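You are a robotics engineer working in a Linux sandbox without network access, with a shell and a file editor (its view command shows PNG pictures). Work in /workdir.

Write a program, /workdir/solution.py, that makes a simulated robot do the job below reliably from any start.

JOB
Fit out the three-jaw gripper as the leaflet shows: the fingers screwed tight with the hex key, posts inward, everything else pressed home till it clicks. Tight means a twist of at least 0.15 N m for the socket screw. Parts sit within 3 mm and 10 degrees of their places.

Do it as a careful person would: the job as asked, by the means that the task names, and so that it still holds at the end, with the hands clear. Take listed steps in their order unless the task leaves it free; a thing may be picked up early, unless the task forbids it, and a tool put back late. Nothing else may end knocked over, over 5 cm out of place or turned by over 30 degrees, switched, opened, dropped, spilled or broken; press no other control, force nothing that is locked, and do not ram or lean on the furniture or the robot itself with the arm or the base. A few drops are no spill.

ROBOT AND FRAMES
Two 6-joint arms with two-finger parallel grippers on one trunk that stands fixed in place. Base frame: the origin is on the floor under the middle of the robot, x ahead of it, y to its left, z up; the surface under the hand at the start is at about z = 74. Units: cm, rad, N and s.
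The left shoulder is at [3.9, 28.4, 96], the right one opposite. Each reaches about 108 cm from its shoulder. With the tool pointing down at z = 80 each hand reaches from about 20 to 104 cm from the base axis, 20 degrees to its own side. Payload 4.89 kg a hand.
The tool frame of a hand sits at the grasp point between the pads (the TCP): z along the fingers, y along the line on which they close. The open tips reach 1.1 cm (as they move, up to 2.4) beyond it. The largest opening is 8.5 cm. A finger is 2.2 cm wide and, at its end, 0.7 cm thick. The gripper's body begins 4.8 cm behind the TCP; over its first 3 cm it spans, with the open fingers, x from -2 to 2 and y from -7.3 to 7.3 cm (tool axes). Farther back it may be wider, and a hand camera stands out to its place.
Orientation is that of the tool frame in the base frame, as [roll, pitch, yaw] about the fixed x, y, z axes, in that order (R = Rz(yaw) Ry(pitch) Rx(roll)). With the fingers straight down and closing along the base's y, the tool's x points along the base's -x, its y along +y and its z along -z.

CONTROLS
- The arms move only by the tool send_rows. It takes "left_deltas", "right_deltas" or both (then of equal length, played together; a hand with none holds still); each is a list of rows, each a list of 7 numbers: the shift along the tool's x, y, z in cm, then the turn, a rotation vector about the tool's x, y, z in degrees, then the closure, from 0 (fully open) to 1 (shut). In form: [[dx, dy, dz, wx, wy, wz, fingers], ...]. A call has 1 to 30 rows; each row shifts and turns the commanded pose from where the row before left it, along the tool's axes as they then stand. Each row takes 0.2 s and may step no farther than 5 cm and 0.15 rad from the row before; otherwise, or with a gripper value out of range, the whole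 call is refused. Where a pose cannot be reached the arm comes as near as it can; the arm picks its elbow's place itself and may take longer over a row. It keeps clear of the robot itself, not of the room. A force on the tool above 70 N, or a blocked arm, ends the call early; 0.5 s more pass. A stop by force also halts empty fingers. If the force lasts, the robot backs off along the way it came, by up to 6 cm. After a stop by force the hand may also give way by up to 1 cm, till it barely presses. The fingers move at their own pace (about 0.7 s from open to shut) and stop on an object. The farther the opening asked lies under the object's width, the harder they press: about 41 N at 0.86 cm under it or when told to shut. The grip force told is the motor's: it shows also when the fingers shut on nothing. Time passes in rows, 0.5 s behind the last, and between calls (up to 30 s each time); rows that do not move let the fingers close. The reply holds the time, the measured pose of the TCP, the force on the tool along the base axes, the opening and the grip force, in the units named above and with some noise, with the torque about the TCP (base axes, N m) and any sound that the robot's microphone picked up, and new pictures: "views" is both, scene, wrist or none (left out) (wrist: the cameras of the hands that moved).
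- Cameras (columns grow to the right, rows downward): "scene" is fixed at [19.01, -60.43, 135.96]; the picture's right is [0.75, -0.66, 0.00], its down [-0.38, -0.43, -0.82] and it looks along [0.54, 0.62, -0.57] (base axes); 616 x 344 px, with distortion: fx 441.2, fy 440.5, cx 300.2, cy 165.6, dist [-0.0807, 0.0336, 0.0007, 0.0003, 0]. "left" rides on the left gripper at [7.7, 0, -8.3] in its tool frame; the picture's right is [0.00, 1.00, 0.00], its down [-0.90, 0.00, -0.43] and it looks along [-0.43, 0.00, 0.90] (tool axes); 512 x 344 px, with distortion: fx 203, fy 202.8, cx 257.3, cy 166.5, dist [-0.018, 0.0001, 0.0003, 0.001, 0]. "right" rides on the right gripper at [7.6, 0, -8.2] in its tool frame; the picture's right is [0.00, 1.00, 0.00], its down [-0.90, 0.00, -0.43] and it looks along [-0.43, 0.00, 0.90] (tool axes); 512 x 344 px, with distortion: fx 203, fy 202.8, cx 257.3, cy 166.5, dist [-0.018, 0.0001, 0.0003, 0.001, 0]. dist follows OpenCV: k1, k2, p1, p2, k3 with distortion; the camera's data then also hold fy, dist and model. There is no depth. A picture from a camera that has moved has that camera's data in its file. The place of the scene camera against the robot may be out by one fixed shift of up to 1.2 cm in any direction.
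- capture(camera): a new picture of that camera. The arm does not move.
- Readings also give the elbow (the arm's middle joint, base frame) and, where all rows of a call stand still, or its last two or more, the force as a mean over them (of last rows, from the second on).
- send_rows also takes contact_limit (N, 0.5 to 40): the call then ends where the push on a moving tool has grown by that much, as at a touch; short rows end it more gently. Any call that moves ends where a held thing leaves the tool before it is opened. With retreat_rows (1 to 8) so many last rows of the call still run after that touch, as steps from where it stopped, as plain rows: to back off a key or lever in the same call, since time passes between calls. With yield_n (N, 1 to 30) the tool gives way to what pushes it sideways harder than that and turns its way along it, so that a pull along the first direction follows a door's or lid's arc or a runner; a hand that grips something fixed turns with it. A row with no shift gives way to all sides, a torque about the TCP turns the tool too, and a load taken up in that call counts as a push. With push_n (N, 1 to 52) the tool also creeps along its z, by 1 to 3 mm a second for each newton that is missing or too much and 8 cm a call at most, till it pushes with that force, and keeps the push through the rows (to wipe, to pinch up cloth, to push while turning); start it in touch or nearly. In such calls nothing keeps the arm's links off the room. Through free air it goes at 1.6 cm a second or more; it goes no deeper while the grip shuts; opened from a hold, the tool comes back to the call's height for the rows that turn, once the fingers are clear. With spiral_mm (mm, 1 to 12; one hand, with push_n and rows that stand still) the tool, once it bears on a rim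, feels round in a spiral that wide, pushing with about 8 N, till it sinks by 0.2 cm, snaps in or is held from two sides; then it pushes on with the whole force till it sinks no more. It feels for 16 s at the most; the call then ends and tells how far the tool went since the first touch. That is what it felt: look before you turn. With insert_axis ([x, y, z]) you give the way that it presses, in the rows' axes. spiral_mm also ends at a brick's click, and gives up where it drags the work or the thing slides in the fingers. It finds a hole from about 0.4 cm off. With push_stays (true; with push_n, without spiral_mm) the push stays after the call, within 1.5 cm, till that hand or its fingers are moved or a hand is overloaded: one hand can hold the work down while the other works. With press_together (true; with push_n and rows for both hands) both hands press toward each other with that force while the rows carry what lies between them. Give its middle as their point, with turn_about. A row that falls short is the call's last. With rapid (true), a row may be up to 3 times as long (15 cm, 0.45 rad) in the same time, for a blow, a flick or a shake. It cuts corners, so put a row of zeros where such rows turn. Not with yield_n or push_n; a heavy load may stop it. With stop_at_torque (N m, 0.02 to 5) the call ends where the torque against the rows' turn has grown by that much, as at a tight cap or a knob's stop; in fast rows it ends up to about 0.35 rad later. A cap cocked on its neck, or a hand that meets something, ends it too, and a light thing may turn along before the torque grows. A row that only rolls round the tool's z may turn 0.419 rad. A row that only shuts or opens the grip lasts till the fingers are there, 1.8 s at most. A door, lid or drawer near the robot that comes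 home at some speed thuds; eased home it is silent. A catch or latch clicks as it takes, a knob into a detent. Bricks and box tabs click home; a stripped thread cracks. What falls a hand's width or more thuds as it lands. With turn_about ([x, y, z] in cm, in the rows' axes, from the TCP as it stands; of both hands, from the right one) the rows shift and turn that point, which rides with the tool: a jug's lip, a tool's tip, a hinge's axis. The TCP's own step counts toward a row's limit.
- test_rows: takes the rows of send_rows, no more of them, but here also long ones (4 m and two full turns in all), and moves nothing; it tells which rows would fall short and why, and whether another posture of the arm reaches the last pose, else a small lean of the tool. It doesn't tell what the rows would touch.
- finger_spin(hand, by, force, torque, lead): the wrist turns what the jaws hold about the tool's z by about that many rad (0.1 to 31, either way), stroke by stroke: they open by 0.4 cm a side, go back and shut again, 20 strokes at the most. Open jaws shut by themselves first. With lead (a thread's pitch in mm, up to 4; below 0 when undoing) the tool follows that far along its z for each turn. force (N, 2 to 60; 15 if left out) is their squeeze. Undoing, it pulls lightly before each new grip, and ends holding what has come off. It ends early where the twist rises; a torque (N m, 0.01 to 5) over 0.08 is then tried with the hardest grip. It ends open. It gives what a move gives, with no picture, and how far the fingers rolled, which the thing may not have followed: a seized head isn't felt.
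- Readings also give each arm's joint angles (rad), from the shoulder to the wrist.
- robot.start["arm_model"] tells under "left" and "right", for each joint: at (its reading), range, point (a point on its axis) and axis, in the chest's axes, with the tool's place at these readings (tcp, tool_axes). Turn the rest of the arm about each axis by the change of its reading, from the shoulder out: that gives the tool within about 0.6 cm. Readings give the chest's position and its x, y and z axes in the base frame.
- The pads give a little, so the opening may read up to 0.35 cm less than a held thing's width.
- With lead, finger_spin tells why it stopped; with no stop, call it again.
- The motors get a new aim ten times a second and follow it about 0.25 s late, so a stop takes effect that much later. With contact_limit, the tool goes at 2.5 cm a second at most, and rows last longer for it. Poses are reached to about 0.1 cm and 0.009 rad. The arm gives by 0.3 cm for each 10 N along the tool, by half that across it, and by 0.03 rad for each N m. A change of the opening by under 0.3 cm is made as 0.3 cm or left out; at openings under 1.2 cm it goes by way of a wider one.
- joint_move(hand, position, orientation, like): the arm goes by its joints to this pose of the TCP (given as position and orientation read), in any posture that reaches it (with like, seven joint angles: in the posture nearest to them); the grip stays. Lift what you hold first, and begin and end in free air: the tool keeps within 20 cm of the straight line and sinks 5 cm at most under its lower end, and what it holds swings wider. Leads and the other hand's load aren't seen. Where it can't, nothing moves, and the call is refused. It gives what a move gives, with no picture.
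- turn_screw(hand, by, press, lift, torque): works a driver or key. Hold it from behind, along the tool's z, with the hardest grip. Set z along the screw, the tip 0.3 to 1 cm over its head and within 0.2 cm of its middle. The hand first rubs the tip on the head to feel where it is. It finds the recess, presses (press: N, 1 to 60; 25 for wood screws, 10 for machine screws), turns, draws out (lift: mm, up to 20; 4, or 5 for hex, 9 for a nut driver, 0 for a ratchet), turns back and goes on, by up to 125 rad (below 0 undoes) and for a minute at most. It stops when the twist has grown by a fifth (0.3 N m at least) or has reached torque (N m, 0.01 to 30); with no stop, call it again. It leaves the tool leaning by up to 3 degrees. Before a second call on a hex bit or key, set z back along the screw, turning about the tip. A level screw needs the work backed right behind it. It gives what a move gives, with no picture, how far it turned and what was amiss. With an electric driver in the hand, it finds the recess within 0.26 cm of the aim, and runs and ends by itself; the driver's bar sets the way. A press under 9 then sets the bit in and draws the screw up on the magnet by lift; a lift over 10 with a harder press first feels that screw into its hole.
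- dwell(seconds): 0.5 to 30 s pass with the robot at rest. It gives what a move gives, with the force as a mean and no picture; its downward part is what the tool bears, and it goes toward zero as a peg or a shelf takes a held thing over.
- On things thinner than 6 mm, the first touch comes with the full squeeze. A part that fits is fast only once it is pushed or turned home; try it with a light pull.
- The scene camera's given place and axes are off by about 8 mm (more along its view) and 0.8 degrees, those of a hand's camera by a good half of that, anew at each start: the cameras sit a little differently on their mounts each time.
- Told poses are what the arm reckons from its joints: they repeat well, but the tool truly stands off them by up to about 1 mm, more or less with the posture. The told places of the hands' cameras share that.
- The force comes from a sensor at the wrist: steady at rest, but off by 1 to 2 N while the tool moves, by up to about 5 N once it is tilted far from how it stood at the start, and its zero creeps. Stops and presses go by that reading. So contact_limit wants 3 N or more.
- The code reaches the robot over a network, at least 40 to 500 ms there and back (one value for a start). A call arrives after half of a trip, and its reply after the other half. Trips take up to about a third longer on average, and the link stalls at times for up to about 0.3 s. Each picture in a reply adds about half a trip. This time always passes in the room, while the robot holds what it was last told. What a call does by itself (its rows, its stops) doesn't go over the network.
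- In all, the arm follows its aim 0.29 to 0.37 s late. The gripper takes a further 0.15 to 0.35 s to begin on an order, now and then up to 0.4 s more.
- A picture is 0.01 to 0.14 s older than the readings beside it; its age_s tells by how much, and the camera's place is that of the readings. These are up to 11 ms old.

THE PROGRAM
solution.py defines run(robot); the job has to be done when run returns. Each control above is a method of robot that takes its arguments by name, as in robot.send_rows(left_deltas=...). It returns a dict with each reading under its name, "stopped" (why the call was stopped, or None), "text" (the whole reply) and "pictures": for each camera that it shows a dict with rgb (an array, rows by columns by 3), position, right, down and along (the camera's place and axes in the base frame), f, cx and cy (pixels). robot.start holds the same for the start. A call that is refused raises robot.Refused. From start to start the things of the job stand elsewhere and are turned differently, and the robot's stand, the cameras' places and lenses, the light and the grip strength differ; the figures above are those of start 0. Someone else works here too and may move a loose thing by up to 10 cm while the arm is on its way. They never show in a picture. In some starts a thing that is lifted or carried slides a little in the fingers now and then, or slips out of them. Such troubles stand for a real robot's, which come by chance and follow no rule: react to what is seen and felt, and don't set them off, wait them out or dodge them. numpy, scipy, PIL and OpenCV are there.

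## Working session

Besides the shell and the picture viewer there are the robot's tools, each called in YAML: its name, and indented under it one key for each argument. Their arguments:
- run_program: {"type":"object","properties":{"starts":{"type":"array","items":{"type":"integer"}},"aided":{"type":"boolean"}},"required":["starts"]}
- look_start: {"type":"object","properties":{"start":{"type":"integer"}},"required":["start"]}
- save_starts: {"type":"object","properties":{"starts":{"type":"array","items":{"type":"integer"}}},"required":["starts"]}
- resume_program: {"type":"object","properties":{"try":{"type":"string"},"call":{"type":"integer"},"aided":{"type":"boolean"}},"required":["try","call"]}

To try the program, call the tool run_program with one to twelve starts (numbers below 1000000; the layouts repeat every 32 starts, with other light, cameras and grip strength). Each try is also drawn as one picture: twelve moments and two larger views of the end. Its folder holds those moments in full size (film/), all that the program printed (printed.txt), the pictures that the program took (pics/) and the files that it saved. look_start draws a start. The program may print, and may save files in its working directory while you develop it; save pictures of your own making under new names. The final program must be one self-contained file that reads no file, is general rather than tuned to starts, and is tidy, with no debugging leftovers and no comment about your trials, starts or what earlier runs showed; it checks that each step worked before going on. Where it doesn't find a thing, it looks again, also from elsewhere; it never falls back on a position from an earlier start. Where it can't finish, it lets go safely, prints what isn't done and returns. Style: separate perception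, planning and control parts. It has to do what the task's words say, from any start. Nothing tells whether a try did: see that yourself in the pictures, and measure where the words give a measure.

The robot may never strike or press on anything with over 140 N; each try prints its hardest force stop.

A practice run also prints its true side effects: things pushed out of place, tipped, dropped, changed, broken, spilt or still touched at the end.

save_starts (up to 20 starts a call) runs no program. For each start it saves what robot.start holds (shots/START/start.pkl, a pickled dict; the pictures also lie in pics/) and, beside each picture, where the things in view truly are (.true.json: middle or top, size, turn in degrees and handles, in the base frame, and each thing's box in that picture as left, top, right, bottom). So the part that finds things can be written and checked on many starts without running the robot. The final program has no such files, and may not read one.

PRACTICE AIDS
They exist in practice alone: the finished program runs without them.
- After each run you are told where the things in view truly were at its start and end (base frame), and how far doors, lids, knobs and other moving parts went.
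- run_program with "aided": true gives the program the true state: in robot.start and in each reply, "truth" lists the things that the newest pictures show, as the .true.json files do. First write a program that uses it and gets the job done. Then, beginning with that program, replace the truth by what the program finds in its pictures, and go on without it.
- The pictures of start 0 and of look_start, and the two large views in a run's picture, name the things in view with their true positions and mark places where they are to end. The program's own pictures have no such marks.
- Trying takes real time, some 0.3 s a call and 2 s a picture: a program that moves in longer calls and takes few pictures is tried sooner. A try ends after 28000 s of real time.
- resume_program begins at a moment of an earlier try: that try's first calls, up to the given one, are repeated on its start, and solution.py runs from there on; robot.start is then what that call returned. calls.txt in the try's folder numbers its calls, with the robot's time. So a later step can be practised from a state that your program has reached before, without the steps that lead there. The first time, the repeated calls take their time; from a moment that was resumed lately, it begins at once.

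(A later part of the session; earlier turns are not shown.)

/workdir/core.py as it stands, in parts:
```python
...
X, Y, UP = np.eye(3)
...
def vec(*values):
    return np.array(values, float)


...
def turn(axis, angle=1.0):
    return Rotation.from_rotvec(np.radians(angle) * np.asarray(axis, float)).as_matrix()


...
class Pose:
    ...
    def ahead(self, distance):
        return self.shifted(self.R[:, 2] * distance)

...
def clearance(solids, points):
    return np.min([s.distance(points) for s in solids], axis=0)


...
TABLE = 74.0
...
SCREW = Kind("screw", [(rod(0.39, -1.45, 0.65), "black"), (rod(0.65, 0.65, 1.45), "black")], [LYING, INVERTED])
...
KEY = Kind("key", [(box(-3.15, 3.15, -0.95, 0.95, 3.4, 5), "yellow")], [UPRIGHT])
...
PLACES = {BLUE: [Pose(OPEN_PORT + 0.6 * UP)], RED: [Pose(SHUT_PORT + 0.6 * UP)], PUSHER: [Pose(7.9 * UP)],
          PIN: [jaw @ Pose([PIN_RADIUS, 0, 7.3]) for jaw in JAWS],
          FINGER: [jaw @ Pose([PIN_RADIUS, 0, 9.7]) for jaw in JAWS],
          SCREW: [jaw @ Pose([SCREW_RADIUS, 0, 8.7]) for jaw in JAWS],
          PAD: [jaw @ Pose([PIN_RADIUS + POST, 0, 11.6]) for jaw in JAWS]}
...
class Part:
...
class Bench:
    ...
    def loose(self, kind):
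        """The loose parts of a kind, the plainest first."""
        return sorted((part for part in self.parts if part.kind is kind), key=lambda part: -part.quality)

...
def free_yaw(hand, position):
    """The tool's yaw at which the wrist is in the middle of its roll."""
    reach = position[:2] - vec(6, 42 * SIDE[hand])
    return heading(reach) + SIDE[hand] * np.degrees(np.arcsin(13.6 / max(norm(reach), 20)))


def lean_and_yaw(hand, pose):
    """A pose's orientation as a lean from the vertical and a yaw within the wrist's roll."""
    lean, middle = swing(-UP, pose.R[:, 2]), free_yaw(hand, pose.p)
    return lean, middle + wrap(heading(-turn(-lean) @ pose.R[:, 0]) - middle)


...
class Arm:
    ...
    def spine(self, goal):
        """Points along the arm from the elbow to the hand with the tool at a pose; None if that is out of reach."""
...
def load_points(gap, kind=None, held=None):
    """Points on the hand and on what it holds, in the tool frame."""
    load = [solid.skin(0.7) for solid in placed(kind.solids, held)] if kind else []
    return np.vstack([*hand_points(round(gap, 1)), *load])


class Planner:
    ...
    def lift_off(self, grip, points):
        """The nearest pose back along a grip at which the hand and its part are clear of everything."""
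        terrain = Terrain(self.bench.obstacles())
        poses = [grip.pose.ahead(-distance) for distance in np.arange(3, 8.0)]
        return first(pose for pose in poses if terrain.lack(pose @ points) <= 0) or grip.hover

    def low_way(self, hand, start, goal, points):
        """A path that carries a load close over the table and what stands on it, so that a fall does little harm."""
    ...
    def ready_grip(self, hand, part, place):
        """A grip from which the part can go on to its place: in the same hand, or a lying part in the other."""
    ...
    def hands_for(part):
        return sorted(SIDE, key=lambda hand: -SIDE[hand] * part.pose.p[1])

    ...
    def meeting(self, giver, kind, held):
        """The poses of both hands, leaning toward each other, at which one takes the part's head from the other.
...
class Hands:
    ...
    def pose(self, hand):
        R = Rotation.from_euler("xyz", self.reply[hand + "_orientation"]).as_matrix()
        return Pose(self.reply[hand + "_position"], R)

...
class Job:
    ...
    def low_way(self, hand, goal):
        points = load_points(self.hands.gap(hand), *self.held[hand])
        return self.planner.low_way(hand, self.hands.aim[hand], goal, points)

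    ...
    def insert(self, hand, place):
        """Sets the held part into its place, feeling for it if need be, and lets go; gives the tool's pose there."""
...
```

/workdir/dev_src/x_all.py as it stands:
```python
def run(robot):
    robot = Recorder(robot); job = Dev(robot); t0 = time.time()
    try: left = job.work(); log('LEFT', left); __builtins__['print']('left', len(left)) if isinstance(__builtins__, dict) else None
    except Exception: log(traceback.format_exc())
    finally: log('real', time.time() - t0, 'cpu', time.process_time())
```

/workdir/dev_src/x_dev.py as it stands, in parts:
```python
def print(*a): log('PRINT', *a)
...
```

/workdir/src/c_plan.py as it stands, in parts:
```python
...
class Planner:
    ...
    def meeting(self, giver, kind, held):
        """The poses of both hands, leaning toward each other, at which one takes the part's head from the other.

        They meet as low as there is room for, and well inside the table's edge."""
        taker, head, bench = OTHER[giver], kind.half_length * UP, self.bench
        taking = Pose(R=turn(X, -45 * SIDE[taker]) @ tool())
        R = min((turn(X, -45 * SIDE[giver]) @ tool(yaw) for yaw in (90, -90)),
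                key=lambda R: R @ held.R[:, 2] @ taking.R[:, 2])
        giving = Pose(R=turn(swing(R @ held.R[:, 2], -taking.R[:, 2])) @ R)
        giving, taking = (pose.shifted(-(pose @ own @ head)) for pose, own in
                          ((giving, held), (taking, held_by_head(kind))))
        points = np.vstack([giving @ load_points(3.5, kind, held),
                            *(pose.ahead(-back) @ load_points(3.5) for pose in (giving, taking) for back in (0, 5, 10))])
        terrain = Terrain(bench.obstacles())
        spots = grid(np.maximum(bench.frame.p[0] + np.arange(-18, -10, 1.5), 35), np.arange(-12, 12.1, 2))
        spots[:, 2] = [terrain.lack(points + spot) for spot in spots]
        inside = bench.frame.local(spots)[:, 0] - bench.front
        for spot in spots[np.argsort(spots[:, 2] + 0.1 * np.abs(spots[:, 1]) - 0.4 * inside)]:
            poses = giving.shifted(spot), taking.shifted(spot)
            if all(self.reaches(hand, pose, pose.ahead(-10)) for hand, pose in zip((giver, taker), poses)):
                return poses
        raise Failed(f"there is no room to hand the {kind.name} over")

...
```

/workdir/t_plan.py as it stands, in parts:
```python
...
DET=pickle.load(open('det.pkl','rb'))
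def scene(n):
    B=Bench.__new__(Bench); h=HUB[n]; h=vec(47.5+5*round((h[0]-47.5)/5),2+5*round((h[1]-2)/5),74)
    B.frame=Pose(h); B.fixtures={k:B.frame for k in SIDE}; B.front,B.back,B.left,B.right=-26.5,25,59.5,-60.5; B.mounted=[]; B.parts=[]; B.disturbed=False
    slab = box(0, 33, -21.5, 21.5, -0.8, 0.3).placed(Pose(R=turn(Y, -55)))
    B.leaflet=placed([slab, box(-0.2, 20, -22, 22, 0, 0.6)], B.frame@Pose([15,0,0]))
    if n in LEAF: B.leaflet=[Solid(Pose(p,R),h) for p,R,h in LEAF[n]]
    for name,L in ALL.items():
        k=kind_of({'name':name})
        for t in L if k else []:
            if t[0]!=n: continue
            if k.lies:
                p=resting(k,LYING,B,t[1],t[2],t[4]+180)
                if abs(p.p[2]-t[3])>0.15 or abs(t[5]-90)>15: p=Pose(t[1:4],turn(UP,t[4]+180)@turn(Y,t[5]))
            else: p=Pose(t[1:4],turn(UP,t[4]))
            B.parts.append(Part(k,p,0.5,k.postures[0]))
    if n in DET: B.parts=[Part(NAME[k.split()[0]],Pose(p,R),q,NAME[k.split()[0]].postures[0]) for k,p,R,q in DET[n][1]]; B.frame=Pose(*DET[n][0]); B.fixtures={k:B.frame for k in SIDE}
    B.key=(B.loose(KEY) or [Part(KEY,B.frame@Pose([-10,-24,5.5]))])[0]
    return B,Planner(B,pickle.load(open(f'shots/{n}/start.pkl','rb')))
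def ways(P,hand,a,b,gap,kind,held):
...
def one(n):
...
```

```bash
cd /workdir && export OMP_NUM_THREADS=1 OPENBLAS_NUM_THREADS=1 && python3 - <<'E'
s=open('t_plan.py').read()
a=s.index("    if n in DET:"); b=s.index("    return B,Planner")
s=s[:a]+"""    if not B.loose(KEY):
        sol=[q for p in B.parts for q in p.solids]
        c=[B.frame@vec(x,y,1) for x in range(-18,6,2) for y in range(-38,-24,2)]
        c=max(c,key=lambda p:clearance(sol,p)); B.parts.append(Part(KEY,Pose(c+4.5*UP,turn(UP,n*40)),0.5))
    B.key=B.loose(KEY)[0]
"""+s[b:]
open('t_plan.py','w').write(s)
E
time python3 t_plan.py $(seq 0 31)
```

```text
0 [72. -3.] 3s h[ 4.  6. 11. 15.] meet [-11, 14, 5] [-15, -8, 4] early pin@[-7.8  7.4] lean0 w2.7+1.6 | early pin@[-14.4   0.3] lean0 w1.0+3.1
1 [62. -3.] 2s h[ 4.  8. 11. 15.] meet [-15, 8, 5] [-15, 8, 4] blu@[-4 11] reloc l lean0 w1.6+2.2 | scr@[ 9 25] reloc l lean0 w1.3+1.5
2 [48.  2.] 4s h[ 5.  8. 11. 15.] meet [-11, 11, 6] [-12, 5, 7] early pus@[-12.2   5.7] lean0 w3.4+1.6 | early pin@[ 9.4 -4.3] lean0 w1.0+3.1 | early scr@[4.2 9. ] lean0 w1.3+0.5
3 [58.  2.] 3s h[ 5.  7. 10. 14.] meet [-10, 11, 6] [-16, -1, 5] fin@[ -6 -12] reloc r lean36 w2.0+1.6
4 [52. -3.] 3s h[ 4.  7. 10. 14.] meet [-11, 14, 5] [-15, 8, 4] early pin@[7.1 6.4] lean0 w1.0+2.2
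5 [62.  7.] 2s h[ 5.  7. 11. 14.] meet [-14, -10, 5] [-10, -16, 5] scr@[15 24] reloc l lean1 w2.9+1.7
6 [52.  2.] 6s h[ 4.  8. 11. 15.] meet [-10, -7, 7] [-15, -7, 4] early scr@[-0.1  7.9] lean12 w2.9+1.7 | early scr@[-8.4 -6.5] lean1 w2.9+1.2
7 [48.  2.] 3s h[ 5.  8. 11. 14.] meet [-10, 11, 6] [-10, -15, 7] early pin@[-2.3  8.5] lean14 w1.0+1.7
8 [58. -3.] 3s h[ 5.  7. 11. 15.] meet [-10, 14, 5] [-15, 8, 4] early pin@[ 4.2 -9. ] lean8 w1.0+1.7 | pin@[15 29] reloc l lean0 w2.7+1.6 | pad@[-10 -22] reloc r lean0 w1.8+1.6
9 [48. -3.] 3s h[ 6.  9. 12. 15.] meet [-11, -10, 6] [-12, 14, 6] early scr@[-8.9 -6.8] lean0 w1.3+1.5 | red@[ 8 19] reloc l lean0 w3.6+1.6
10 [52.  2.] 3s h[ 4.  6. 10. 15.] meet [-10, 11, 6] [-15, 7, 4] early scr@[3.5 8.7] lean16 w1.3+1.4
11 [48. -3.] 3s h[ 5.  7. 10. 15.] meet [-13, 10, 6] [-12, 8, 8] scr@[13 -2] reloc r lean0 w1.3+1.8
12 [62. -3.] 5s h[ 5.  7. 11. 14.] meet [-11, 14, 5] [-15, -8, 4] early red@[-1.5 10.2] lean0 w3.6+1.6 | early scr@[ 6.7 -3.1] lean14 w1.3+1.9 | scr@[10 -5] reloc r lean0 w1.3+1.5
13 [48. -3.] 4s h[ 4.  7. 12. 15.] meet [-11, 14, 5] [-10, 16, 6] early red@[-1.6 10.5] lean0 w3.6+1.6 | early scr@[-13.7   6.7] lean0 w1.3+2.0 | pin@[ 9 25] reloc l lean0 w1.0+1.6
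14 [58. -3.] 5s h[ 5.  8. 11. 15.] meet [-11, 14, 5] [-15, -8, 4] scr@[11  2] reloc r lean12 w1.3+2.9 | pad@[ 19 -25] reloc r lean24 w1.8+1.6
15 [52.  2.] 6s h[ 4.  7. 11. 14.] meet [-15, 7, 5] [-14, -13, 4] early scr@[2.4 7.4] lean15 w2.9+1.8 | pin@[-21  30] reloc l lean12 w1.0+2.2
16 [52.  2.] 5s h[ 4.  6. 11. 15.] meet [-15, 7, 5] [-15, -9, 5] early scr@[ 7.7 -2.5] lean14 w1.3+1.2 | red@[-6 26] reloc l lean0 w1.6+2.2 | fin@[ -5 -17] reloc r lean36 w2.0+1.6
17 [68.  2.] 4s h[ 5.  8. 11. 14.] meet [-14, -13, 5] [-15, -7, 4] early pus@[9.  2.5] lean0 w2.4+1.0 | early red@[-3.9 10.3] lean0 w3.6+1.6 | scr@[ -6 -13] reloc r lean1 w2.9+1.7
18 [78. 12.] 3s h[ 4.  8. 11. 14.] meet [-15, -11, 5] [-15, -13, 4] pus@[ 9 -1] reloc l lean0 w2.4+1.6 | pin@[ 8 12] reloc l lean0 w1.0+1.6 | fin@[  7 -30] reloc r lean0 w2.0+1.6 | scr@[7 6] reloc l lean0 w0.8+1.6 | scr@[11  5] reloc l lean0 w1.3+1.5
19 [52. -3.] 5s h[ 4.  6. 11. 15.] meet [-11, 14, 5] [-15, 8, 4] early red@[2.  8.8] lean12 w1.6+2.7 | pin@[-4 20] reloc l lean0 w1.0+2.8 | scr@[-6 12] reloc l lean1 w2.9+1.7
20 [52.  2.] 4s h[ 4.  6. 10. 15.] meet [-10, 11, 6] [-15, -7, 4] early pin@[ 1.3 -8.6] lean24 w1.0+2.9 | early scr@[ 9.4 -2.4] lean0 w1.3+1.1 | fin@[-15  -3] reloc r lean8 w2.0+1.7
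21 [52.  2.] 4s h[ 4.  7. 11. 15.] meet [-15, 9, 5] [-15, -7, 4] early scr@[ 1.3 -8.2] lean12 w0.8+2.0 | blu@[-21  -3] reloc r lean0 w1.6+2.2
22 [48.  2.] 3s h[ 5.  9. 11. 15.] meet [-10, 11, 6] [-12, -9, 7] early pin@[ 9.6 -1.3] lean0 w1.0+1.6
23 [58.  2.] 3s h[ 5.  8. 11. 15.] meet [-14, -13, 5] [-15, 7, 4] early pin@[-14.7   2.6] lean0 w2.7+1.6
24 [72. -3.] 3s h[ 4.  7. 11. 14.] meet [-14, 12, 5] [-15, 8, 5] pin@[-6 12] reloc l lean0 w1.0+2.5
25 [52. -3.] 3s h[ 5.  8. 11. 16.] meet [-11, 10, 6] [-14, 12, 4] early scr@[-0.7 10.4] lean0 w1.3+1.5 | scr@[17 26] reloc l lean1 w2.9+1.7
26 [62. -3.] 3s h[ 4.  5. 10. 15.] meet [-10, 14, 5] [-15, 8, 4] early pin@[ 0.4 11. ] lean0 w2.7+1.6 | fin@[10  5] reloc l lean0 w5.2+1.6 | scr@[19 31] reloc l lean0 w1.3+2.1
27 [52. -3.] 4s h[ 4.  5. 11. 16.] meet [-11, 14, 5] [-15, 8, 4] early pin@[ 4.8 -8.6] lean8 w1.0+1.7 | early pin@[-14.7   6.1] lean0 w2.7+1.6 | early pad@[10.3  0.6] lean0 w1.8+1.6 | scr@[ 8 29] reloc l lean1 w2.9+1.7
28 [48. -3.] 4s h[ 4.  7. 11. 15.] meet [-11, 14, 5] [-10, 16, 6] early pus@[ 1.8 10.1] lean0 w2.4+2.9 | fin@[ -2 -14] reloc r lean8 w2.0+1.7 | scr@[10 -5] reloc r lean0 w1.3+1.5 | scr@[-23  19] BADWAY6
29 [48.  2.] 4s h[ 5.  9. 12. 15.] meet [-11, 11, 6] [-12, 9, 7] early scr@[2.3 7.5] lean14 w2.9+1.6 | red@[-6 28] reloc l lean0 w3.6+1.6
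30 [52. -3.] 4s h[ 4.  8. 11. 15.] meet [-10, 14, 5] [-15, 8, 4] early pin@[8.7 0.1] lean0 w1.0+1.6 | pin@[11  8] reloc l lean0 w1.0+1.6
31 [52. -3.] 2s h[ 5.  7. 11. 15.] meet [-10, -10, 6] [-15, 8, 4] scr@[ 5 11] reloc l lean0 w1.3+1.5
real	0m59.974s
user	1m51.968s
sys	0m2.395s
```

```bash
cd /workdir && export OMP_NUM_THREADS=1 OPENBLAS_NUM_THREADS=1 && cat > /tmp/q.py <<'E'
import sys; sys.path.insert(0,'/workdir')
import os; os.chdir('/workdir')
from t_plan import *
B,P=scene(28)
p=min(B.loose(SCREW),key=lambda p:p.pose.p[0]); place=PLACES[SCREW][0]
g=next(filter(None,(P.ready_grip(h,p,place) for h in P.hands_for(p))),None)
B.parts.remove(p)
at=P.lift_off(g,load_points(g.width,SCREW,g.held)); a,b=P.meeting(g.hand,SCREW,g.held)
for q in P.low_way(g.hand,at,a,load_points(g.width,SCREW,g.held)):
    print(g.hand,q.p.round(1),[np.round(x) for x in lean_and_yaw(g.hand,q)],round(free_yaw(g.hand,q.p)),P.arms[g.hand].spine(q) is None)
E
python3 /tmp/q.py
```

```text
left [23.5 16.2 79.5] [array([ 0., -0.,  0.]), np.float64(-8.0)] -30 False
left [23.5 16.2 79.5] [array([ 0., -0.,  0.]), np.float64(-8.0)] -30 False
left [24.4 15.9 79.4] [array([-3., -0.,  0.]), np.float64(-13.0)] -30 False
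left [25.3 15.7 79.4] [array([-5., -0.,  0.]), np.float64(-19.0)] -29 False
left [26.2 15.5 79.4] [array([-8., -0.,  0.]), np.float64(-24.0)] -29 False
left [27.1 15.3 79.4] [array([-10.,  -0.,   0.]), np.float64(-30.0)] -28 False
left [28.  15.1 79.4] [array([-13.,  -0.,   0.]), np.float64(-35.0)] -28 False
left [28.9 14.9 79.5] [array([-15.,  -0.,   0.]), np.float64(-41.0)] -27 False
left [29.8 14.7 79.5] [array([-18.,  -0.,   0.]), np.float64(-46.0)] -27 False
left [30.7 14.5 79.5] [array([-20.,  -0.,   0.]), np.float64(-52.0)] -26 False
left [31.6 14.3 79.5] [array([-23.,  -0.,   0.]), np.float64(-57.0)] -26 False
left [32.5 14.1 79.5] [array([-25.,  -0.,   0.]), np.float64(-63.0)] -26 False
left [33.4 13.9 79.5] [array([-28.,  -0.,   0.]), np.float64(-68.0)] -25 False
left [34.3 13.7 79.5] [array([-31.,  -0.,   0.]), np.float64(-74.0)] -25 False
left [35.2 13.5 79.5] [array([-33.,  -0.,   0.]), np.float64(-79.0)] -25 False
left [36.1 13.3 79.5] [array([-36.,  -0.,   0.]), np.float64(-85.0)] -25 False
left [37.  13.1 80.2] [array([-38.,  -0.,   0.]), np.float64(-90.0)] -24 False
left [37.  13.1 80.2] [array([-38.,  -0.,   0.]), np.float64(-90.0)] -24 False
left [37.  13.1 80.2] [array([-38.,  -0.,   0.]), np.float64(-90.0)] -24 False
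left [37.  13.1 80.2] [array([-38.,  -0.,   0.]), np.float64(-90.0)] -24 False
```

```bash
cd /workdir && export OMP_NUM_THREADS=1 OPENBLAS_NUM_THREADS=1 && cat > /tmp/q.py <<'E'
import sys; sys.path.insert(0,'/workdir')
import os; os.chdir('/workdir')
import t_plan
from t_plan import *
def ways(P,hand,a,b,gap,kind,held):
    w=P.low_way(hand,a,b,load_points(gap,kind,held)); bad=sum(P.arms[hand].spine(q) is None for q in w)
    if bad:
        for q in w: print(hand,q.p.round(1),[np.round(x) for x in lean_and_yaw(hand,q)],round(free_yaw(hand,q.p)),P.arms[hand].spine(q) is None)
    return [(q@held).p[2]-TABLE for q in w],bad
t_plan.ways=ways
print(one(28))
E
python3 /tmp/q.py
```

```text
left [23.5 16.2 79.5] [array([ 0., -0.,  0.]), np.float64(-8.0)] -30 False
left [23.5 16.2 79.5] [array([ 0., -0.,  0.]), np.float64(-8.0)] -30 False
left [24.4 16.1 79.4] [array([-3., -0.,  0.]), np.float64(-13.0)] -29 False
left [25.3 16.  79.4] [array([-5., -0.,  0.]), np.float64(-19.0)] -29 False
left [26.2 15.9 79.4] [array([-8., -0.,  0.]), np.float64(-24.0)] -28 False
left [27.1 15.9 79.4] [array([-10.,  -0.,   0.]), np.float64(-30.0)] -27 True
left [28.  15.8 79.4] [array([-13.,  -0.,   0.]), np.float64(-35.0)] -27 True
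left [28.9 15.7 79.5] [array([-15.,  -0.,   0.]), np.float64(-41.0)] -26 True
left [29.8 15.6 79.5] [array([-18.,  -0.,   0.]), np.float64(-46.0)] -25 True
left [30.7 15.6 79.5] [array([-20.,  -0.,   0.]), np.float64(-52.0)] -25 True
left [31.6 15.5 79.5] [array([-23.,  -0.,   0.]), np.float64(-57.0)] -24 True
left [32.5 15.4 79.5] [array([-25.,  -0.,   0.]), np.float64(-63.0)] -24 False
left [33.4 15.4 79.6] [array([-28.,  -0.,   0.]), np.float64(-68.0)] -23 False
left [34.3 15.3 79.6] [array([-31.,  -0.,   0.]), np.float64(-74.0)] -23 False
left [35.2 15.2 79.6] [array([-33.,  -0.,   0.]), np.float64(-79.0)] -22 False
left [36.1 15.1 79.6] [array([-36.,  -0.,   0.]), np.float64(-85.0)] -22 False
left [37.  15.1 80.9] [array([-38.,  -0.,   0.]), np.float64(-90.0)] -22 False
left [37.  15.1 80.9] [array([-38.,  -0.,   0.]), np.float64(-90.0)] -22 False
left [37.  15.1 80.9] [array([-38.,  -0.,   0.]), np.float64(-90.0)] -22 False
left [37.  15.1 80.9] [array([-38.,  -0.,   0.]), np.float64(-90.0)] -22 False
28 [48. -3.] 4s h[ 4.  7. 11. 15.] meet [-11, 14, 5] [-10, 16, 6] early pus@[ 1.8 10.1] lean0 w2.4+2.9 | fin@[ -2 -14] reloc r lean8 w2.0+1.7 | scr@[10 -5] reloc r lean0 w1.3+1.5 | scr@[-23  19] BADWAY6
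```

```bash
cd /workdir && export OMP_NUM_THREADS=1 OPENBLAS_NUM_THREADS=1 && python3 - <<'E'
import re
s=open('src/c_plan.py').read()
old="""        points = np.vstack([giving @ load_points(3.5, kind, held),
                            *(pose.ahead(-back) @ load_points(3.5) for pose in (giving, taking) for back in (0, 5, 10))])
"""
new="""        empty = [pose.ahead(-back) @ load_points(3.5) for pose in (giving, taking) for back in (0, 5, 10)]
        points = np.vstack([giving @ load_points(3.5, kind, held), *empty])
"""
assert old in s
open('src/c_plan.py','w').write(s.replace(old,new))
E
python3 build.py dev_src/x_rec.py dev_src/x_dev.py dev_src/x_all.py && python3 lint.py x; (nohup sh -c "python3 t_det.py first '023_*' > /tmp/det_first.txt 2>&1; python3 t_det.py firstall '023_*' > /tmp/det_firstall.txt 2>&1; python3 t_det.py later '023_*' '024_*' > /tmp/det_later.txt 2>&1" >/dev/null 2>&1 &)
```

```text
undefined __builtins__ in run
unused globals ['run']
unused methods []
long [1970, 1984, 1985, 1986, 1992, 2004, 2007, 2011, 2014, 2018, 2024, 2032, 2036, 2038, 2045]
```

run_program:
  starts: [0,6,7,8,9,16,21,27,28,29,30,11]
  aided: true

```text
start 0: the program ran to its end; ended at 1718 s after 678 calls; force stops 0; side effects: none; picture: runs/025_start0/film.png
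truly, at the start (base frame, cm): gripper finger middle [73.0, -39.4, 76.3], turned 14.0 degrees; gripper finger middle [73.0, -16.1, 76.3], turned -17.0 degrees; gripper finger middle [58.5, -26.1, 76.3], turned 130.0 degrees; brass pusher middle [66.4, -23.1, 75.2], turned -150.0 degrees; blue air coupling middle [84.1, 9.4, 74.8], turned -94.0 degrees; red air coupling middle [57.0, 10.0, 74.8], turned 86.0 degrees; dowel pin middle [64.7, 4.4, 75.3], turned -147.0 degrees; dowel pin middle [58.1, -2.7, 74.5], turned -54.0 degrees; dowel pin middle [83.5, 28.6, 74.5], turned -64.0 degrees; socket screw middle [78.3, 29.7, 74.5], turned 176.0 degrees; socket screw middle [82.6, 19.6, 74.5], turned 158.0 degrees; socket screw middle [56.8, -11.7, 74.5], turned -162.0 degrees; orange finger pad middle [69.7, 7.3, 74.9], turned 59.0 degrees; orange finger pad middle [68.6, -34.6, 74.9], turned 163.0 degrees; orange finger pad middle [81.2, -14.3, 74.9], turned -61.0 degrees; tee-handle hex key middle [75.4, -26.2, 79.5], turned -25.0 degrees
truly, at the end (base frame, cm): gripper finger middle [77.1, -3.0, 83.7], turned 0.0 degrees; gripper finger middle [70.3, -6.9, 83.7], turned -119.0 degrees; gripper finger middle [70.2, 1.0, 83.7], turned 123.0 degrees; brass pusher middle [72.5, -3.0, 81.9], turned -122.0 degrees; blue air coupling middle [64.6, -0.6, 78.6], turned 87.0 degrees; red air coupling middle [64.6, -5.4, 78.6], turned 104.0 degrees; dowel pin middle [70.3, -6.9, 81.3], turned 46.0 degrees; dowel pin middle [70.2, 0.9, 81.3], turned -95.0 degrees; socket screw middle [78.6, -3.0, 81.9], turned 106.0 degrees; socket screw middle [69.5, -8.3, 81.9], turned 114.0 degrees; socket screw middle [69.4, 2.3, 81.9], turned -156.0 degrees; orange finger pad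 middle [71.1, -0.4, 85.6], turned 101.0 degrees; orange finger pad middle [71.1, -5.5, 85.6], turned -162.0 degrees; orange finger pad middle [75.5, -3.0, 85.6], turned -50.0 degrees; coupling holder middle [63.0, 20.8, 74.6], turned -90.0 degrees; tee-handle hex key middle [75.5, -26.3, 79.5], turned -25.0 degrees
left 0

start 6: the program ran to its end; ended at 1591 s after 549 calls; force stops 1, the hardest at 70 N; side effects: none; picture: runs/025_start6/film.png
truly, at the start (base frame, cm): gripper finger middle [41.5, -11.4, 76.3], turned -158.0 degrees; gripper finger middle [34.5, -0.5, 76.3], turned 87.0 degrees; gripper finger middle [58.6, -25.0, 76.3], turned 103.0 degrees; brass pusher middle [67.8, 36.0, 75.2], turned 33.0 degrees; blue air coupling middle [48.8, -13.3, 74.8], turned 171.0 degrees; red air coupling middle [64.5, 6.3, 74.8], turned 109.0 degrees; dowel pin middle [49.3, 37.5, 74.5], turned 165.0 degrees; dowel pin middle [38.7, 10.0, 74.5], turned -134.0 degrees; dowel pin middle [56.4, -12.5, 74.5], turned 168.0 degrees; socket screw middle [34.6, 18.1, 74.5], turned -166.0 degrees; socket screw middle [52.4, 9.9, 75.3], turned 177.0 degrees; socket screw middle [44.1, -4.5, 75.3], turned 141.0 degrees; orange finger pad middle [43.0, -25.2, 74.9], turned 179.0 degrees; orange finger pad middle [47.1, -24.7, 74.9], turned 65.0 degrees; orange finger pad middle [62.5, -13.1, 74.9], turned -35.0 degrees; screw holder middle [54.0, 23.5, 74.8], turned -90.0 degrees
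truly, at the end (base frame, cm): gripper finger middle [50.2, -2.0, 83.7], turned -120.0 degrees; gripper finger middle [50.2, 5.8, 83.7], turned 121.0 degrees; gripper finger middle [57.0, 2.1, 83.7], turned 0.0 degrees; brass pusher middle [52.5, 2.0, 81.9], turned 121.0 degrees; blue air coupling middle [44.6, 4.4, 78.6], turned -112.0 degrees; red air coupling middle [44.6, -0.4, 78.6], turned -77.0 degrees; dowel pin middle [50.2, -1.9, 81.4], turned -118.0 degrees; socket screw middle [49.5, -3.3, 81.9], turned 109.0 degrees; socket screw middle [49.5, 7.3, 81.9], turned -131.0 degrees; orange finger pad middle [51.0, 4.5, 85.6], turned -31.0 degrees; tee-handle hex key middle [36.3, -29.2, 79.5], turned 32.0 degrees; coupling holder middle [43.0, 25.8, 74.6], turned -90.0 degrees; screw holder middle [54.0, 23.5, 74.8], turned -90.0 degrees; key holder middle [36.3, -29.1, 76.2], turned -58.0 degrees; stores carton middle [83.5, -46.3, 77.8], turned -91.0 degrees
left 0

start 7: the program ran to its end; ended at 1470 s after 549 calls; force stops 0; side effects: none; picture: runs/025_start7/film.png
truly, at the start (base frame, cm): gripper finger middle [27.3, 1.3, 76.3], turned -83.0 degrees; gripper finger middle [45.3, -15.1, 76.3], turned -65.0 degrees; gripper finger middle [50.6, -23.1, 76.3], turned -170.0 degrees; brass pusher middle [28.6, 25.3, 75.2], turned -44.0 degrees; blue air coupling middle [55.5, 35.9, 74.8], turned 146.0 degrees; red air coupling middle [33.1, 32.3, 74.8], turned -66.0 degrees; dowel pin middle [45.2, 10.5, 75.1], turned 109.0 degrees; dowel pin middle [49.2, -10.1, 74.5], turned -7.0 degrees; dowel pin middle [48.3, 34.1, 74.5], turned 45.0 degrees; socket screw middle [30.8, -4.2, 74.5], turned -150.0 degrees;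 socket screw middle [62.0, 29.1, 74.5], turned -36.0 degrees; socket screw middle [59.7, -14.0, 74.5], turned -14.0 degrees; orange finger pad middle [41.6, -25.5, 74.9], turned -129.0 degrees; orange finger pad middle [33.2, -9.1, 74.9], turned 38.0 degrees; orange finger pad middle [28.3, -12.3, 74.9], turned -132.0 degrees; screw holder middle [49.0, 23.5, 74.8], turned -90.0 degrees
truly, at the end (base frame, cm): socket screw middle [44.5, -3.3, 81.9], turned 122.0 degrees; screw holder middle [49.0, 23.5, 74.8], turned -90.0 degrees; tee-handle hex key middle [31.7, -24.6, 79.5], turned -11.0 degrees; key holder middle [31.5, -24.6, 76.2], turned -101.0 degrees; stores carton middle [78.9, 32.8, 77.9], turned -87.0 degrees; stores carton middle [78.5, -46.3, 77.8], turned -91.0 degrees; stores carton middle [79.2, 49.0, 78.9], turned -88.0 degrees; stores carton middle [79.9, -29.8, 78.4], turned -95.0 degrees; gripper leaflet middle [73.7, 3.2, 87.3], turned -86.0 degrees
left 0

start 8: the program ran to its end; ended at 2842 s after 1100 calls; force stops 1, the hardest at 70 N; side effects: none; picture: runs/025_start8/film.png
truly, at the start (base frame, cm): gripper finger middle [53.6, -16.6, 76.3], turned -138.0 degrees; gripper finger middle [40.5, -35.4, 76.3], turned 15.0 degrees; gripper finger middle [44.5, -17.6, 76.3], turned 14.0 degrees; brass pusher middle [37.3, 27.4, 75.2], turned 175.0 degrees; blue air coupling middle [56.3, 32.4, 74.8], turned -98.0 degrees; red air coupling middle [42.3, -8.5, 74.8], turned -178.0 degrees; dowel pin middle [72.6, 25.6, 74.5], turned -150.0 degrees; dowel pin middle [61.7, -12.0, 74.9], turned -100.0 degrees; dowel pin middle [45.3, 4.1, 74.5], turned 176.0 degrees; socket screw middle [36.4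, 7.2, 74.5], turned -138.0 degrees; socket screw middle [43.4, 15.0, 74.5], turned 51.0 degrees; socket screw middle [41.4, 3.9, 74.5], turned 108.0 degrees; orange finger pad middle [47.9, -24.7, 74.9], turned -142.0 degrees; orange finger pad middle [38.0, -4.9, 74.9], turned -101.0 degrees; orange finger pad middle [70.0, -28.2, 74.9], turned -47.0 degrees; tee-handle hex key middle [55.6, -25.1, 79.5], turned -2.0 degrees
truly, at the end (base frame, cm): 
left 9

start 9: the program ran to its end; ended at 2592 s after 1096 calls; force stops 0; side effects: none; picture: runs/025_start9/film.png
truly, at the start (base frame, cm): gripper finger middle [46.8, -29.1, 76.3], turned -93.0 degrees; gripper finger middle [56.6, -38.2, 76.3], turned 24.0 degrees; gripper finger middle [43.6, -22.0, 76.3], turned 160.0 degrees; brass pusher middle [32.6, -13.8, 75.2], turned 133.0 degrees; blue air coupling middle [39.8, -15.0, 74.8], turned 33.0 degrees; red air coupling middle [56.0, 15.9, 74.8], turned -97.0 degrees; dowel pin middle [30.4, 10.8, 74.5], turned 92.0 degrees; dowel pin middle [57.5, 32.9, 74.5], turned -9.0 degrees; dowel pin middle [48.7, -14.1, 74.5], turned 94.0 degrees; socket screw middle [62.1, 27.1, 74.5], turned 123.0 degrees; socket screw middle [53.7, -16.5, 74.5], turned 110.0 degrees; socket screw middle [38.6, -9.8, 75.3], turned 59.0 degrees; orange finger pad middle [31.1, -19.0, 74.9], turned 161.0 degrees; orange finger pad middle [57.2, -10.6, 74.9], turned -104.0 degrees; orange finger pad middle [46.8, -15.8, 74.9], turned 13.0 degrees; tee-handle hex key middle [38.5, -37.7, 79.5], turned -4.0 degrees
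truly, at the end (base frame, cm): gripper finger middle [45.3, 0.9, 83.7], turned 120.0 degrees; gripper finger middle [52.0, -3.0, 83.7], turned 0.0 degrees; gripper finger middle [45.2, -7.0, 83.7], turned -120.0 degrees; brass pusher middle [47.5, -3.0, 81.9], turned -119.0 degrees; blue air coupling middle [39.6, -0.6, 78.6], turned -121.0 degrees; red air coupling middle [39.6, -5.4, 78.6], turned 118.0 degrees; socket screw middle [44.4, 2.3, 82.7], turned 179.0 degrees; socket screw middle [31.9, 10.8, 75.4], turned -80.0 degrees; socket screw middle [53.6, -3.0, 82.7], turned -91.0 degrees; orange finger pad middle [31.1, -19.0, 74.9], turned 161.0 degrees; orange finger pad middle [57.2, -10.6, 74.9], turned -104.0 degrees; orange finger pad middle [46.8, -15.8, 74.9], turned 13.0 degrees; tee-handle hex key middle [38.5, -37.7, 79.5], turned -4.0 degrees; key holder middle [38.5, -37.7, 76.2], turned -94.0 degrees; screw holder middle [49.0, 18.5, 74.8], turned -90.0 degrees; coupling holder middle [38.0, 20.8, 74.6], turned -90.0 degrees
left 9

start 16: the program ran to its end; ended at 2254 s after 976 calls; force stops 0; side effects: none; picture: runs/025_start16/film.png
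truly, at the start (base frame, cm): gripper finger middle [32.1, -27.0, 76.3], turned 100.0 degrees; gripper finger middle [47.4, -14.7, 76.3], turned -87.0 degrees; gripper finger middle [54.2, -17.2, 76.3], turned -39.0 degrees; brass pusher middle [44.1, 17.9, 75.2], turned 142.0 degrees; blue air coupling middle [30.2, 2.3, 74.8], turned -85.0 degrees; red air coupling middle [46.6, 27.8, 74.8], turned 61.0 degrees; dowel pin middle [36.6, 27.9, 74.5], turned 51.0 degrees; dowel pin middle [37.0, 20.8, 74.5], turned 138.0 degrees; dowel pin middle [34.1, 15.0, 74.5], turned -13.0 degrees; socket screw middle [59.8, 37.1, 74.5], turned 142.0 degrees; socket screw middle [53.8, -11.3, 74.5], turned 6.0 degrees; socket screw middle [60.2, -0.5, 75.0], turned -37.0 degrees; orange finger pad middle [36.7, -5.3, 74.9], turned -61.0 degrees; orange finger pad middle [41.4, -12.6, 74.9], turned 137.0 degrees; orange finger pad middle [38.1, -26.1, 74.9], turned -120.0 degrees; tee-handle hex key middle [51.0, -30.9, 79.5], turned 26.0 degrees
truly, at the end (base frame, cm): gripper finger middle [57.0, 2.0, 83.7], turned 0.0 degrees; gripper finger middle [50.3, -1.9, 83.7], turned -123.0 degrees; gripper finger middle [50.2, 5.9, 83.7], turned 113.0 degrees; brass pusher middle [52.5, 2.0, 81.9], turned 107.0 degrees; blue air coupling middle [44.6, 4.4, 78.6], turned 93.0 degrees; red air coupling middle [44.6, -0.4, 78.6], turned 116.0 degrees; dowel pin middle [57.0, 2.0, 81.3], turned 131.0 degrees; dowel pin middle [50.2, 5.9, 81.4], turned 122.0 degrees; dowel pin middle [50.3, -1.9, 81.4], turned -89.0 degrees; socket screw middle [49.4, -3.3, 82.6], turned -113.0 degrees; socket screw middle [49.5, 7.3, 82.5], turned -45.0 degrees; socket screw middle [58.6,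 2.0, 81.9], turned -104.0 degrees; orange finger pad middle [36.7, -5.3, 74.9], turned -61.0 degrees; orange finger pad middle [41.4, -12.6, 74.9], turned 137.0 degrees; orange finger pad middle [38.1, -26.1, 74.9], turned -120.0 degrees; coupling holder middle [42.7, 25.8, 74.6], turned -88.0 degrees
left 5

start 21: the program ran to its end; ended at 2189 s after 769 calls; force stops 0; side effects: none; picture: runs/025_start21/film.png
truly, at the start (base frame, cm): gripper finger middle [32.1, -18.0, 76.3], turned -75.0 degrees; gripper finger middle [51.9, -13.8, 76.3], turned 85.0 degrees; gripper finger middle [35.9, -3.9, 76.3], turned -82.0 degrees; brass pusher middle [41.8, -12.7, 75.2], turned -16.0 degrees; blue air coupling middle [31.1, -1.2, 74.8], turned 48.0 degrees; red air coupling middle [55.2, 36.2, 74.8], turned -86.0 degrees; dowel pin middle [48.0, 11.7, 74.5], turned 89.0 degrees; dowel pin middle [47.9, -8.6, 74.5], turned -113.0 degrees; dowel pin middle [59.7, 13.8, 74.5], turned -55.0 degrees; socket screw middle [36.2, 11.7, 74.5], turned -158.0 degrees; socket screw middle [50.7, 40.8, 74.5], turned -39.0 degrees; socket screw middle [53.8, -6.2, 75.0], turned -126.0 degrees; orange finger pad middle [60.9, -22.1, 74.9], turned 10.0 degrees; orange finger pad middle [59.7, -10.9, 74.9], turned 127.0 degrees; orange finger pad middle [35.7, -12.4, 74.9], turned 109.0 degrees; tee-handle hex key middle [50.4, -34.8, 79.5], turned 18.0 degrees
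truly, at the end (base frame, cm): gripper finger middle [57.0, 2.0, 83.7], turned -1.0 degrees; gripper finger middle [50.3, 5.9, 83.7], turned 120.0 degrees; gripper finger middle [50.2, -1.9, 83.7], turned -120.0 degrees; brass pusher middle [52.5, 2.0, 81.9], turned 54.0 degrees; blue air coupling middle [44.6, 4.4, 78.6], turned -117.0 degrees; red air coupling middle [44.6, -0.4, 78.6], turned 121.0 degrees; dowel pin middle [57.0, 2.0, 81.4], turned 134.0 degrees; dowel pin middle [50.3, 5.9, 81.3], turned -137.0 degrees; dowel pin middle [50.2, -1.9, 81.4], turned -39.0 degrees; socket screw middle [58.6, 2.0, 81.9], turned 77.0 degrees; socket screw middle [49.5, -3.3, 81.9], turned 95.0 degrees; socket screw middle [49.4, 7.3, 81.9], turned -164.0 degrees; orange finger pad middle [51.1, 4.5, 85.6], turned 34.0 degrees; orange finger pad middle [55.4, 2.0, 85.6], turned 154.0 degrees; orange finger pad middle [51.0, -0.5, 85.6], turned 102.0 degrees; tee-handle hex key middle [50.4, -34.9, 79.5], turned 19.0 degrees
left 0

start 27: the program ran to its end; ended at 1247 s after 342 calls; force stops 0; side effects: none; picture: runs/025_start27/film.png
truly, at the start (base frame, cm): gripper finger middle [52.9, -21.1, 76.3], turned 13.0 degrees; gripper finger middle [62.2, -13.8, 76.3], turned -107.0 degrees; gripper finger middle [42.5, -18.5, 76.3], turned 80.0 degrees; brass pusher middle [31.7, -0.9, 75.2], turned 178.0 degrees; blue air coupling middle [30.7, 5.6, 74.8], turned -108.0 degrees; red air coupling middle [48.0, 31.2, 74.8], turned -58.0 degrees; dowel pin middle [57.3, 9.1, 74.5], turned 3.0 degrees; dowel pin middle [57.3, -11.6, 75.0], turned -66.0 degrees; dowel pin middle [37.8, 3.1, 74.5], turned -94.0 degrees; socket screw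 middle [64.0, 30.5, 74.5], turned 178.0 degrees; socket screw middle [32.1, 22.0, 74.5], turned 157.0 degrees; socket screw middle [60.0, 26.1, 74.5], turned 128.0 degrees; orange finger pad middle [44.8, 8.6, 74.9], turned 117.0 degrees; orange finger pad middle [62.8, -2.4, 74.9], turned 166.0 degrees; orange finger pad middle [61.6, 3.0, 74.9], turned -6.0 degrees; screw holder middle [54.0, 18.5, 74.8], turned -90.0 degrees
truly, at the end (base frame, cm): gripper finger middle [52.9, -21.1, 76.3], turned 13.0 degrees; gripper finger middle [62.2, -13.8, 76.3], turned -107.0 degrees; gripper finger middle [42.5, -18.5, 76.3], turned 80.0 degrees; brass pusher middle [52.5, -3.0, 81.9], turned -114.0 degrees; blue air coupling middle [44.6, -0.6, 78.6], turned 75.0 degrees; red air coupling middle [44.6, -5.4, 78.6], turned 126.0 degrees; dowel pin middle [57.0, -3.0, 81.3], turned 117.0 degrees; dowel pin middle [57.3, -11.6, 75.0], turned -66.0 degrees; dowel pin middle [50.3, 0.9, 81.3], turned 119.0 degrees; socket screw middle [64.0, 30.5, 74.5], turned 178.0 degrees; socket screw middle [32.1, 22.0, 74.5], turned 157.0 degrees; socket screw middle [60.0, 26.1, 74.5], turned 128.0 degrees; orange finger pad middle [44.8, 8.6, 74.9], turned 117.0 degrees; orange finger pad middle [34.5, -9.0, 74.9], turned -173.0 degrees; orange finger pad middle [61.6, 3.0, 74.9], turned -6.0 degrees; tee-handle hex key middle [56.4, -39.8, 79.5], turned -35.0 degrees
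left 15

start 28: the program ran to its end; ended at 1490 s after 586 calls; force stops 0; side effects: none; picture: runs/025_start28/film.png
truly, at the start (base frame, cm): gripper finger middle [56.8, 8.4, 76.3], turned 179.0 degrees; gripper finger middle [45.2, -16.5, 76.3], turned -1.0 degrees; gripper finger middle [35.3, -15.2, 76.3], turned -48.0 degrees; brass pusher middle [49.3, 7.1, 75.2], turned -47.0 degrees; blue air coupling middle [32.0, 8.5, 74.8], turned -92.0 degrees; red air coupling middle [53.5, 28.7, 74.8], turned -165.0 degrees; dowel pin middle [40.1, 10.5, 74.5], turned 123.0 degrees; dowel pin middle [60.1, 31.3, 74.5], turned -52.0 degrees; dowel pin middle [44.7, 36.0, 74.5], turned 23.0 degrees; socket screw middle [36.8, 30.2, 74.5], turned -134.0 degrees; socket screw middle [57.8, -7.8, 74.5], turned 138.0 degrees; socket screw middle [24.6, 16.0, 74.5], turned 172.0 degrees; orange finger pad middle [33.7, -1.2, 74.9], turned 164.0 degrees; orange finger pad middle [31.3, -7.6, 74.9], turned 169.0 degrees; orange finger pad middle [49.6, -21.4, 74.9], turned -144.0 degrees; tee-handle hex key middle [53.8, -33.6, 79.5], turned 11.0 degrees
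truly, at the end (base frame, cm): gripper finger middle [45.2, 0.9, 83.7], turned 118.0 degrees; gripper finger middle [45.2, -6.9, 83.7], turned -118.0 degrees; gripper finger middle [52.0, -3.0, 83.7], turned -1.0 degrees; brass pusher middle [47.5, -3.0, 81.9], turned -135.0 degrees; blue air coupling middle [39.6, -0.6, 78.6], turned 95.0 degrees; red air coupling middle [39.6, -5.4, 78.6], turned 120.0 degrees; dowel pin middle [45.3, -6.9, 81.3], turned 121.0 degrees; dowel pin middle [45.2, 0.9, 81.4], turned -88.0 degrees; dowel pin middle [52.0, -3.0, 81.4], turned 136.0 degrees; socket screw middle [44.4, 2.3, 81.9], turned 169.0 degrees; socket screw middle [44.5, -8.3, 81.9], turned 169.0 degrees; socket screw middle [53.6, -3.0, 81.9], turned 77.0 degrees; orange finger pad middle [46.0, -0.5, 85.6], turned -169.0 degrees; orange finger pad middle [50.4, -2.9, 85.6], turned 174.0 degrees; orange finger pad middle [46.0, -5.5, 85.6], turned -133.0 degrees; tee-handle hex key middle [53.8, -33.6, 79.5], turned 11.0 degrees
left 0

start 29: the program ran to its end; ended at 2536 s after 955 calls; force stops 0; side effects: none; picture: runs/025_start29/film.png
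truly, at the start (base frame, cm): gripper finger middle [48.8, -32.4, 76.3], turned 50.0 degrees; gripper finger middle [34.4, -30.3, 76.3], turned -166.0 degrees; gripper finger middle [50.5, -9.5, 76.3], turned -11.0 degrees; brass pusher middle [25.7, -5.5, 75.2], turned -138.0 degrees; blue air coupling middle [55.7, 13.6, 74.8], turned -72.0 degrees; red air coupling middle [41.6, 30.3, 74.8], turned -63.0 degrees; dowel pin middle [40.8, 17.4, 74.5], turned -166.0 degrees; dowel pin middle [40.8, -9.9, 74.5], turned -58.0 degrees; dowel pin middle [29.3, 14.9, 74.5], turned 165.0 degrees; socket screw middle [49.8, 9.5, 75.3], turned 159.0 degrees; socket screw middle [26.7, 7.7, 74.5], turned -153.0 degrees; socket screw middle [42.4, 37.4, 74.5], turned 42.0 degrees; orange finger pad middle [34.7, 12.1, 74.9], turned -31.0 degrees; orange finger pad middle [34.5, -10.7, 74.9], turned -28.0 degrees; orange finger pad middle [32.3, -4.7, 74.9], turned 82.0 degrees; tee-handle hex key middle [40.7, -22.1, 79.5], turned -9.0 degrees
truly, at the end (base frame, cm): gripper finger middle [45.3, 5.9, 83.7], turned 119.0 degrees; gripper finger middle [45.3, -1.9, 83.7], turned -120.0 degrees; gripper finger middle [52.0, 2.0, 83.7], turned 2.0 degrees; brass pusher middle [47.5, 2.0, 81.9], turned -119.0 degrees; blue air coupling middle [39.6, 4.4, 78.6], turned 76.0 degrees; red air coupling middle [39.6, -0.4, 78.6], turned 136.0 degrees; dowel pin middle [45.3, -1.9, 81.3], turned 27.0 degrees; dowel pin middle [45.3, 5.9, 81.3], turned 31.0 degrees; socket screw middle [53.6, 2.0, 81.9], turned -110.0 degrees; socket screw middle [44.5, -3.3, 81.9], turned 138.0 degrees; socket screw middle [44.5, 7.3, 81.9], turned -177.0 degrees; orange finger pad middle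 [50.4, 2.0, 85.6], turned -9.0 degrees; orange finger pad middle [46.1, 4.5, 85.6], turned 64.0 degrees; orange finger pad middle [46.1, -0.5, 85.6], turned 87.0 degrees; screw holder middle [49.0, 23.5, 74.8], turned -90.0 degrees; tee-handle hex key middle [40.7, -22.2, 79.5], turned -8.0 degrees
left 0

start 30: the program ran to its end; ended at 1793 s after 661 calls; force stops 0; side effects: none; picture: runs/025_start30/film.png
truly, at the start (base frame, cm): gripper finger middle [52.6, -17.2, 76.3], turned 137.0 degrees; gripper finger middle [56.5, -28.3, 76.3], turned 29.0 degrees; gripper finger middle [32.5, -35.4, 76.3], turned 7.0 degrees; brass pusher middle [43.3, -20.2, 75.2], turned -101.0 degrees; blue air coupling middle [36.1, 19.1, 74.8], turned -122.0 degrees; red air coupling middle [62.7, 10.5, 74.8], turned 136.0 degrees; dowel pin middle [35.2, 26.1, 74.5], turned 36.0 degrees; dowel pin middle [61.2, -2.9, 74.5], turned 144.0 degrees; dowel pin middle [63.7, 4.5, 74.5], turned 173.0 degrees; socket screw middle [60.8, 29.2, 74.5], turned 66.0 degrees; socket screw middle [43.7, 10.3, 74.5], turned 127.0 degrees; socket screw middle [35.6, 13.4, 74.5], turned -159.0 degrees; orange finger pad middle [29.9, -17.0, 74.9], turned -160.0 degrees; orange finger pad middle [52.4, 7.9, 74.9], turned -51.0 degrees; orange finger pad middle [40.4, -26.6, 74.9], turned -17.0 degrees; tee-handle hex key middle [48.0, -28.4, 79.5], turned -18.0 degrees
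truly, at the end (base frame, cm): gripper finger middle [57.0, -3.0, 83.7], turned 0.0 degrees; gripper finger middle [50.2, 0.9, 83.7], turned 121.0 degrees; gripper finger middle [50.3, -7.0, 83.7], turned -120.0 degrees; brass pusher middle [52.5, -3.0, 81.9], turned -121.0 degrees; blue air coupling middle [44.6, -0.6, 78.6], turned 75.0 degrees; red air coupling middle [44.6, -5.4, 78.6], turned 100.0 degrees; dowel pin middle [50.3, -6.9, 81.4], turned 116.0 degrees; dowel pin middle [57.0, -3.0, 81.3], turned -131.0 degrees; dowel pin middle [50.3, 0.9, 81.3], turned 120.0 degrees; socket screw middle [49.5, -8.3, 81.9], turned 127.0 degrees; socket screw middle [49.5, 2.3, 81.9], turned 176.0 degrees; socket screw middle [58.6, -3.0, 81.9], turned 106.0 degrees; orange finger pad middle [51.1, -5.6, 85.6], turned -104.0 degrees; orange finger pad middle [55.4, -3.0, 85.6], turned -7.0 degrees; orange finger pad middle [51.1, -0.5, 85.6], turned 6.0 degrees; tee-handle hex key middle [48.2, -28.4, 79.5], turned 164.0 degrees
left 0

start 11: the program ran to its end; ended at 1686 s after 624 calls; force stops 0; side effects: none; picture: runs/025_start11/film.png
truly, at the start (base frame, cm): gripper finger middle [49.3, -15.8, 76.3], turned -126.0 degrees; gripper finger middle [41.4, -26.2, 76.3], turned -121.0 degrees; gripper finger middle [34.0, -26.6, 76.3], turned -154.0 degrees; brass pusher middle [47.9, 33.8, 75.2], turned -79.0 degrees; blue air coupling middle [33.5, -6.1, 74.8], turned 21.0 degrees; red air coupling middle [29.0, 9.2, 74.8], turned -110.0 degrees; dowel pin middle [36.6, 35.5, 74.5], turned -42.0 degrees; dowel pin middle [56.1, 13.6, 74.5], turned -23.0 degrees; dowel pin middle [37.3, -18.6, 74.5], turned 130.0 degrees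; socket screw middle [60.8, -4.9, 74.5], turned 32.0 degrees; socket screw middle [38.3, 29.6, 74.5], turned 56.0 degrees; socket screw middle [25.7, -2.1, 74.5], turned -156.0 degrees; orange finger pad middle [55.5, -21.4, 74.9], turned 26.0 degrees; orange finger pad middle [59.9, 5.3, 74.9], turned 24.0 degrees; orange finger pad middle [26.4, -11.7, 74.9], turned -95.0 degrees; gripper leaflet middle [73.9, -3.1, 87.3], turned -87.0 degrees
truly, at the end (base frame, cm): gripper finger middle [52.0, -3.0, 83.7], turned 0.0 degrees; gripper finger middle [45.3, 0.8, 83.7], turned 120.0 degrees; gripper finger middle [45.3, -6.9, 83.7], turned -119.0 degrees; brass pusher middle [47.5, -3.0, 81.9], turned 121.0 degrees; blue air coupling middle [39.6, -0.6, 78.6], turned 176.0 degrees; red air coupling middle [39.6, -5.4, 78.6], turned -43.0 degrees; dowel pin middle [45.2, -6.9, 81.3], turned 153.0 degrees; dowel pin middle [45.3, 0.9, 81.4], turned -120.0 degrees; socket screw middle [44.5, -8.3, 81.9], turned 141.0 degrees; socket screw middle [53.6, -3.0, 81.9], turned 100.0 degrees; socket screw middle [44.5, 2.3, 81.9], turned -131.0 degrees; orange finger pad middle [46.1, -0.6, 85.6], turned 20.0 degrees; tee-handle hex key middle [43.7, -38.3, 79.5], turned -31.0 degrees; key holder middle [43.8, -38.3, 76.2], turned -121.0 degrees; screw holder middle [49.0, 18.5, 74.8], turned -90.0 degrees; coupling holder middle [38.0, 20.8, 74.6], turned -90.0 degrees
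left 0
```

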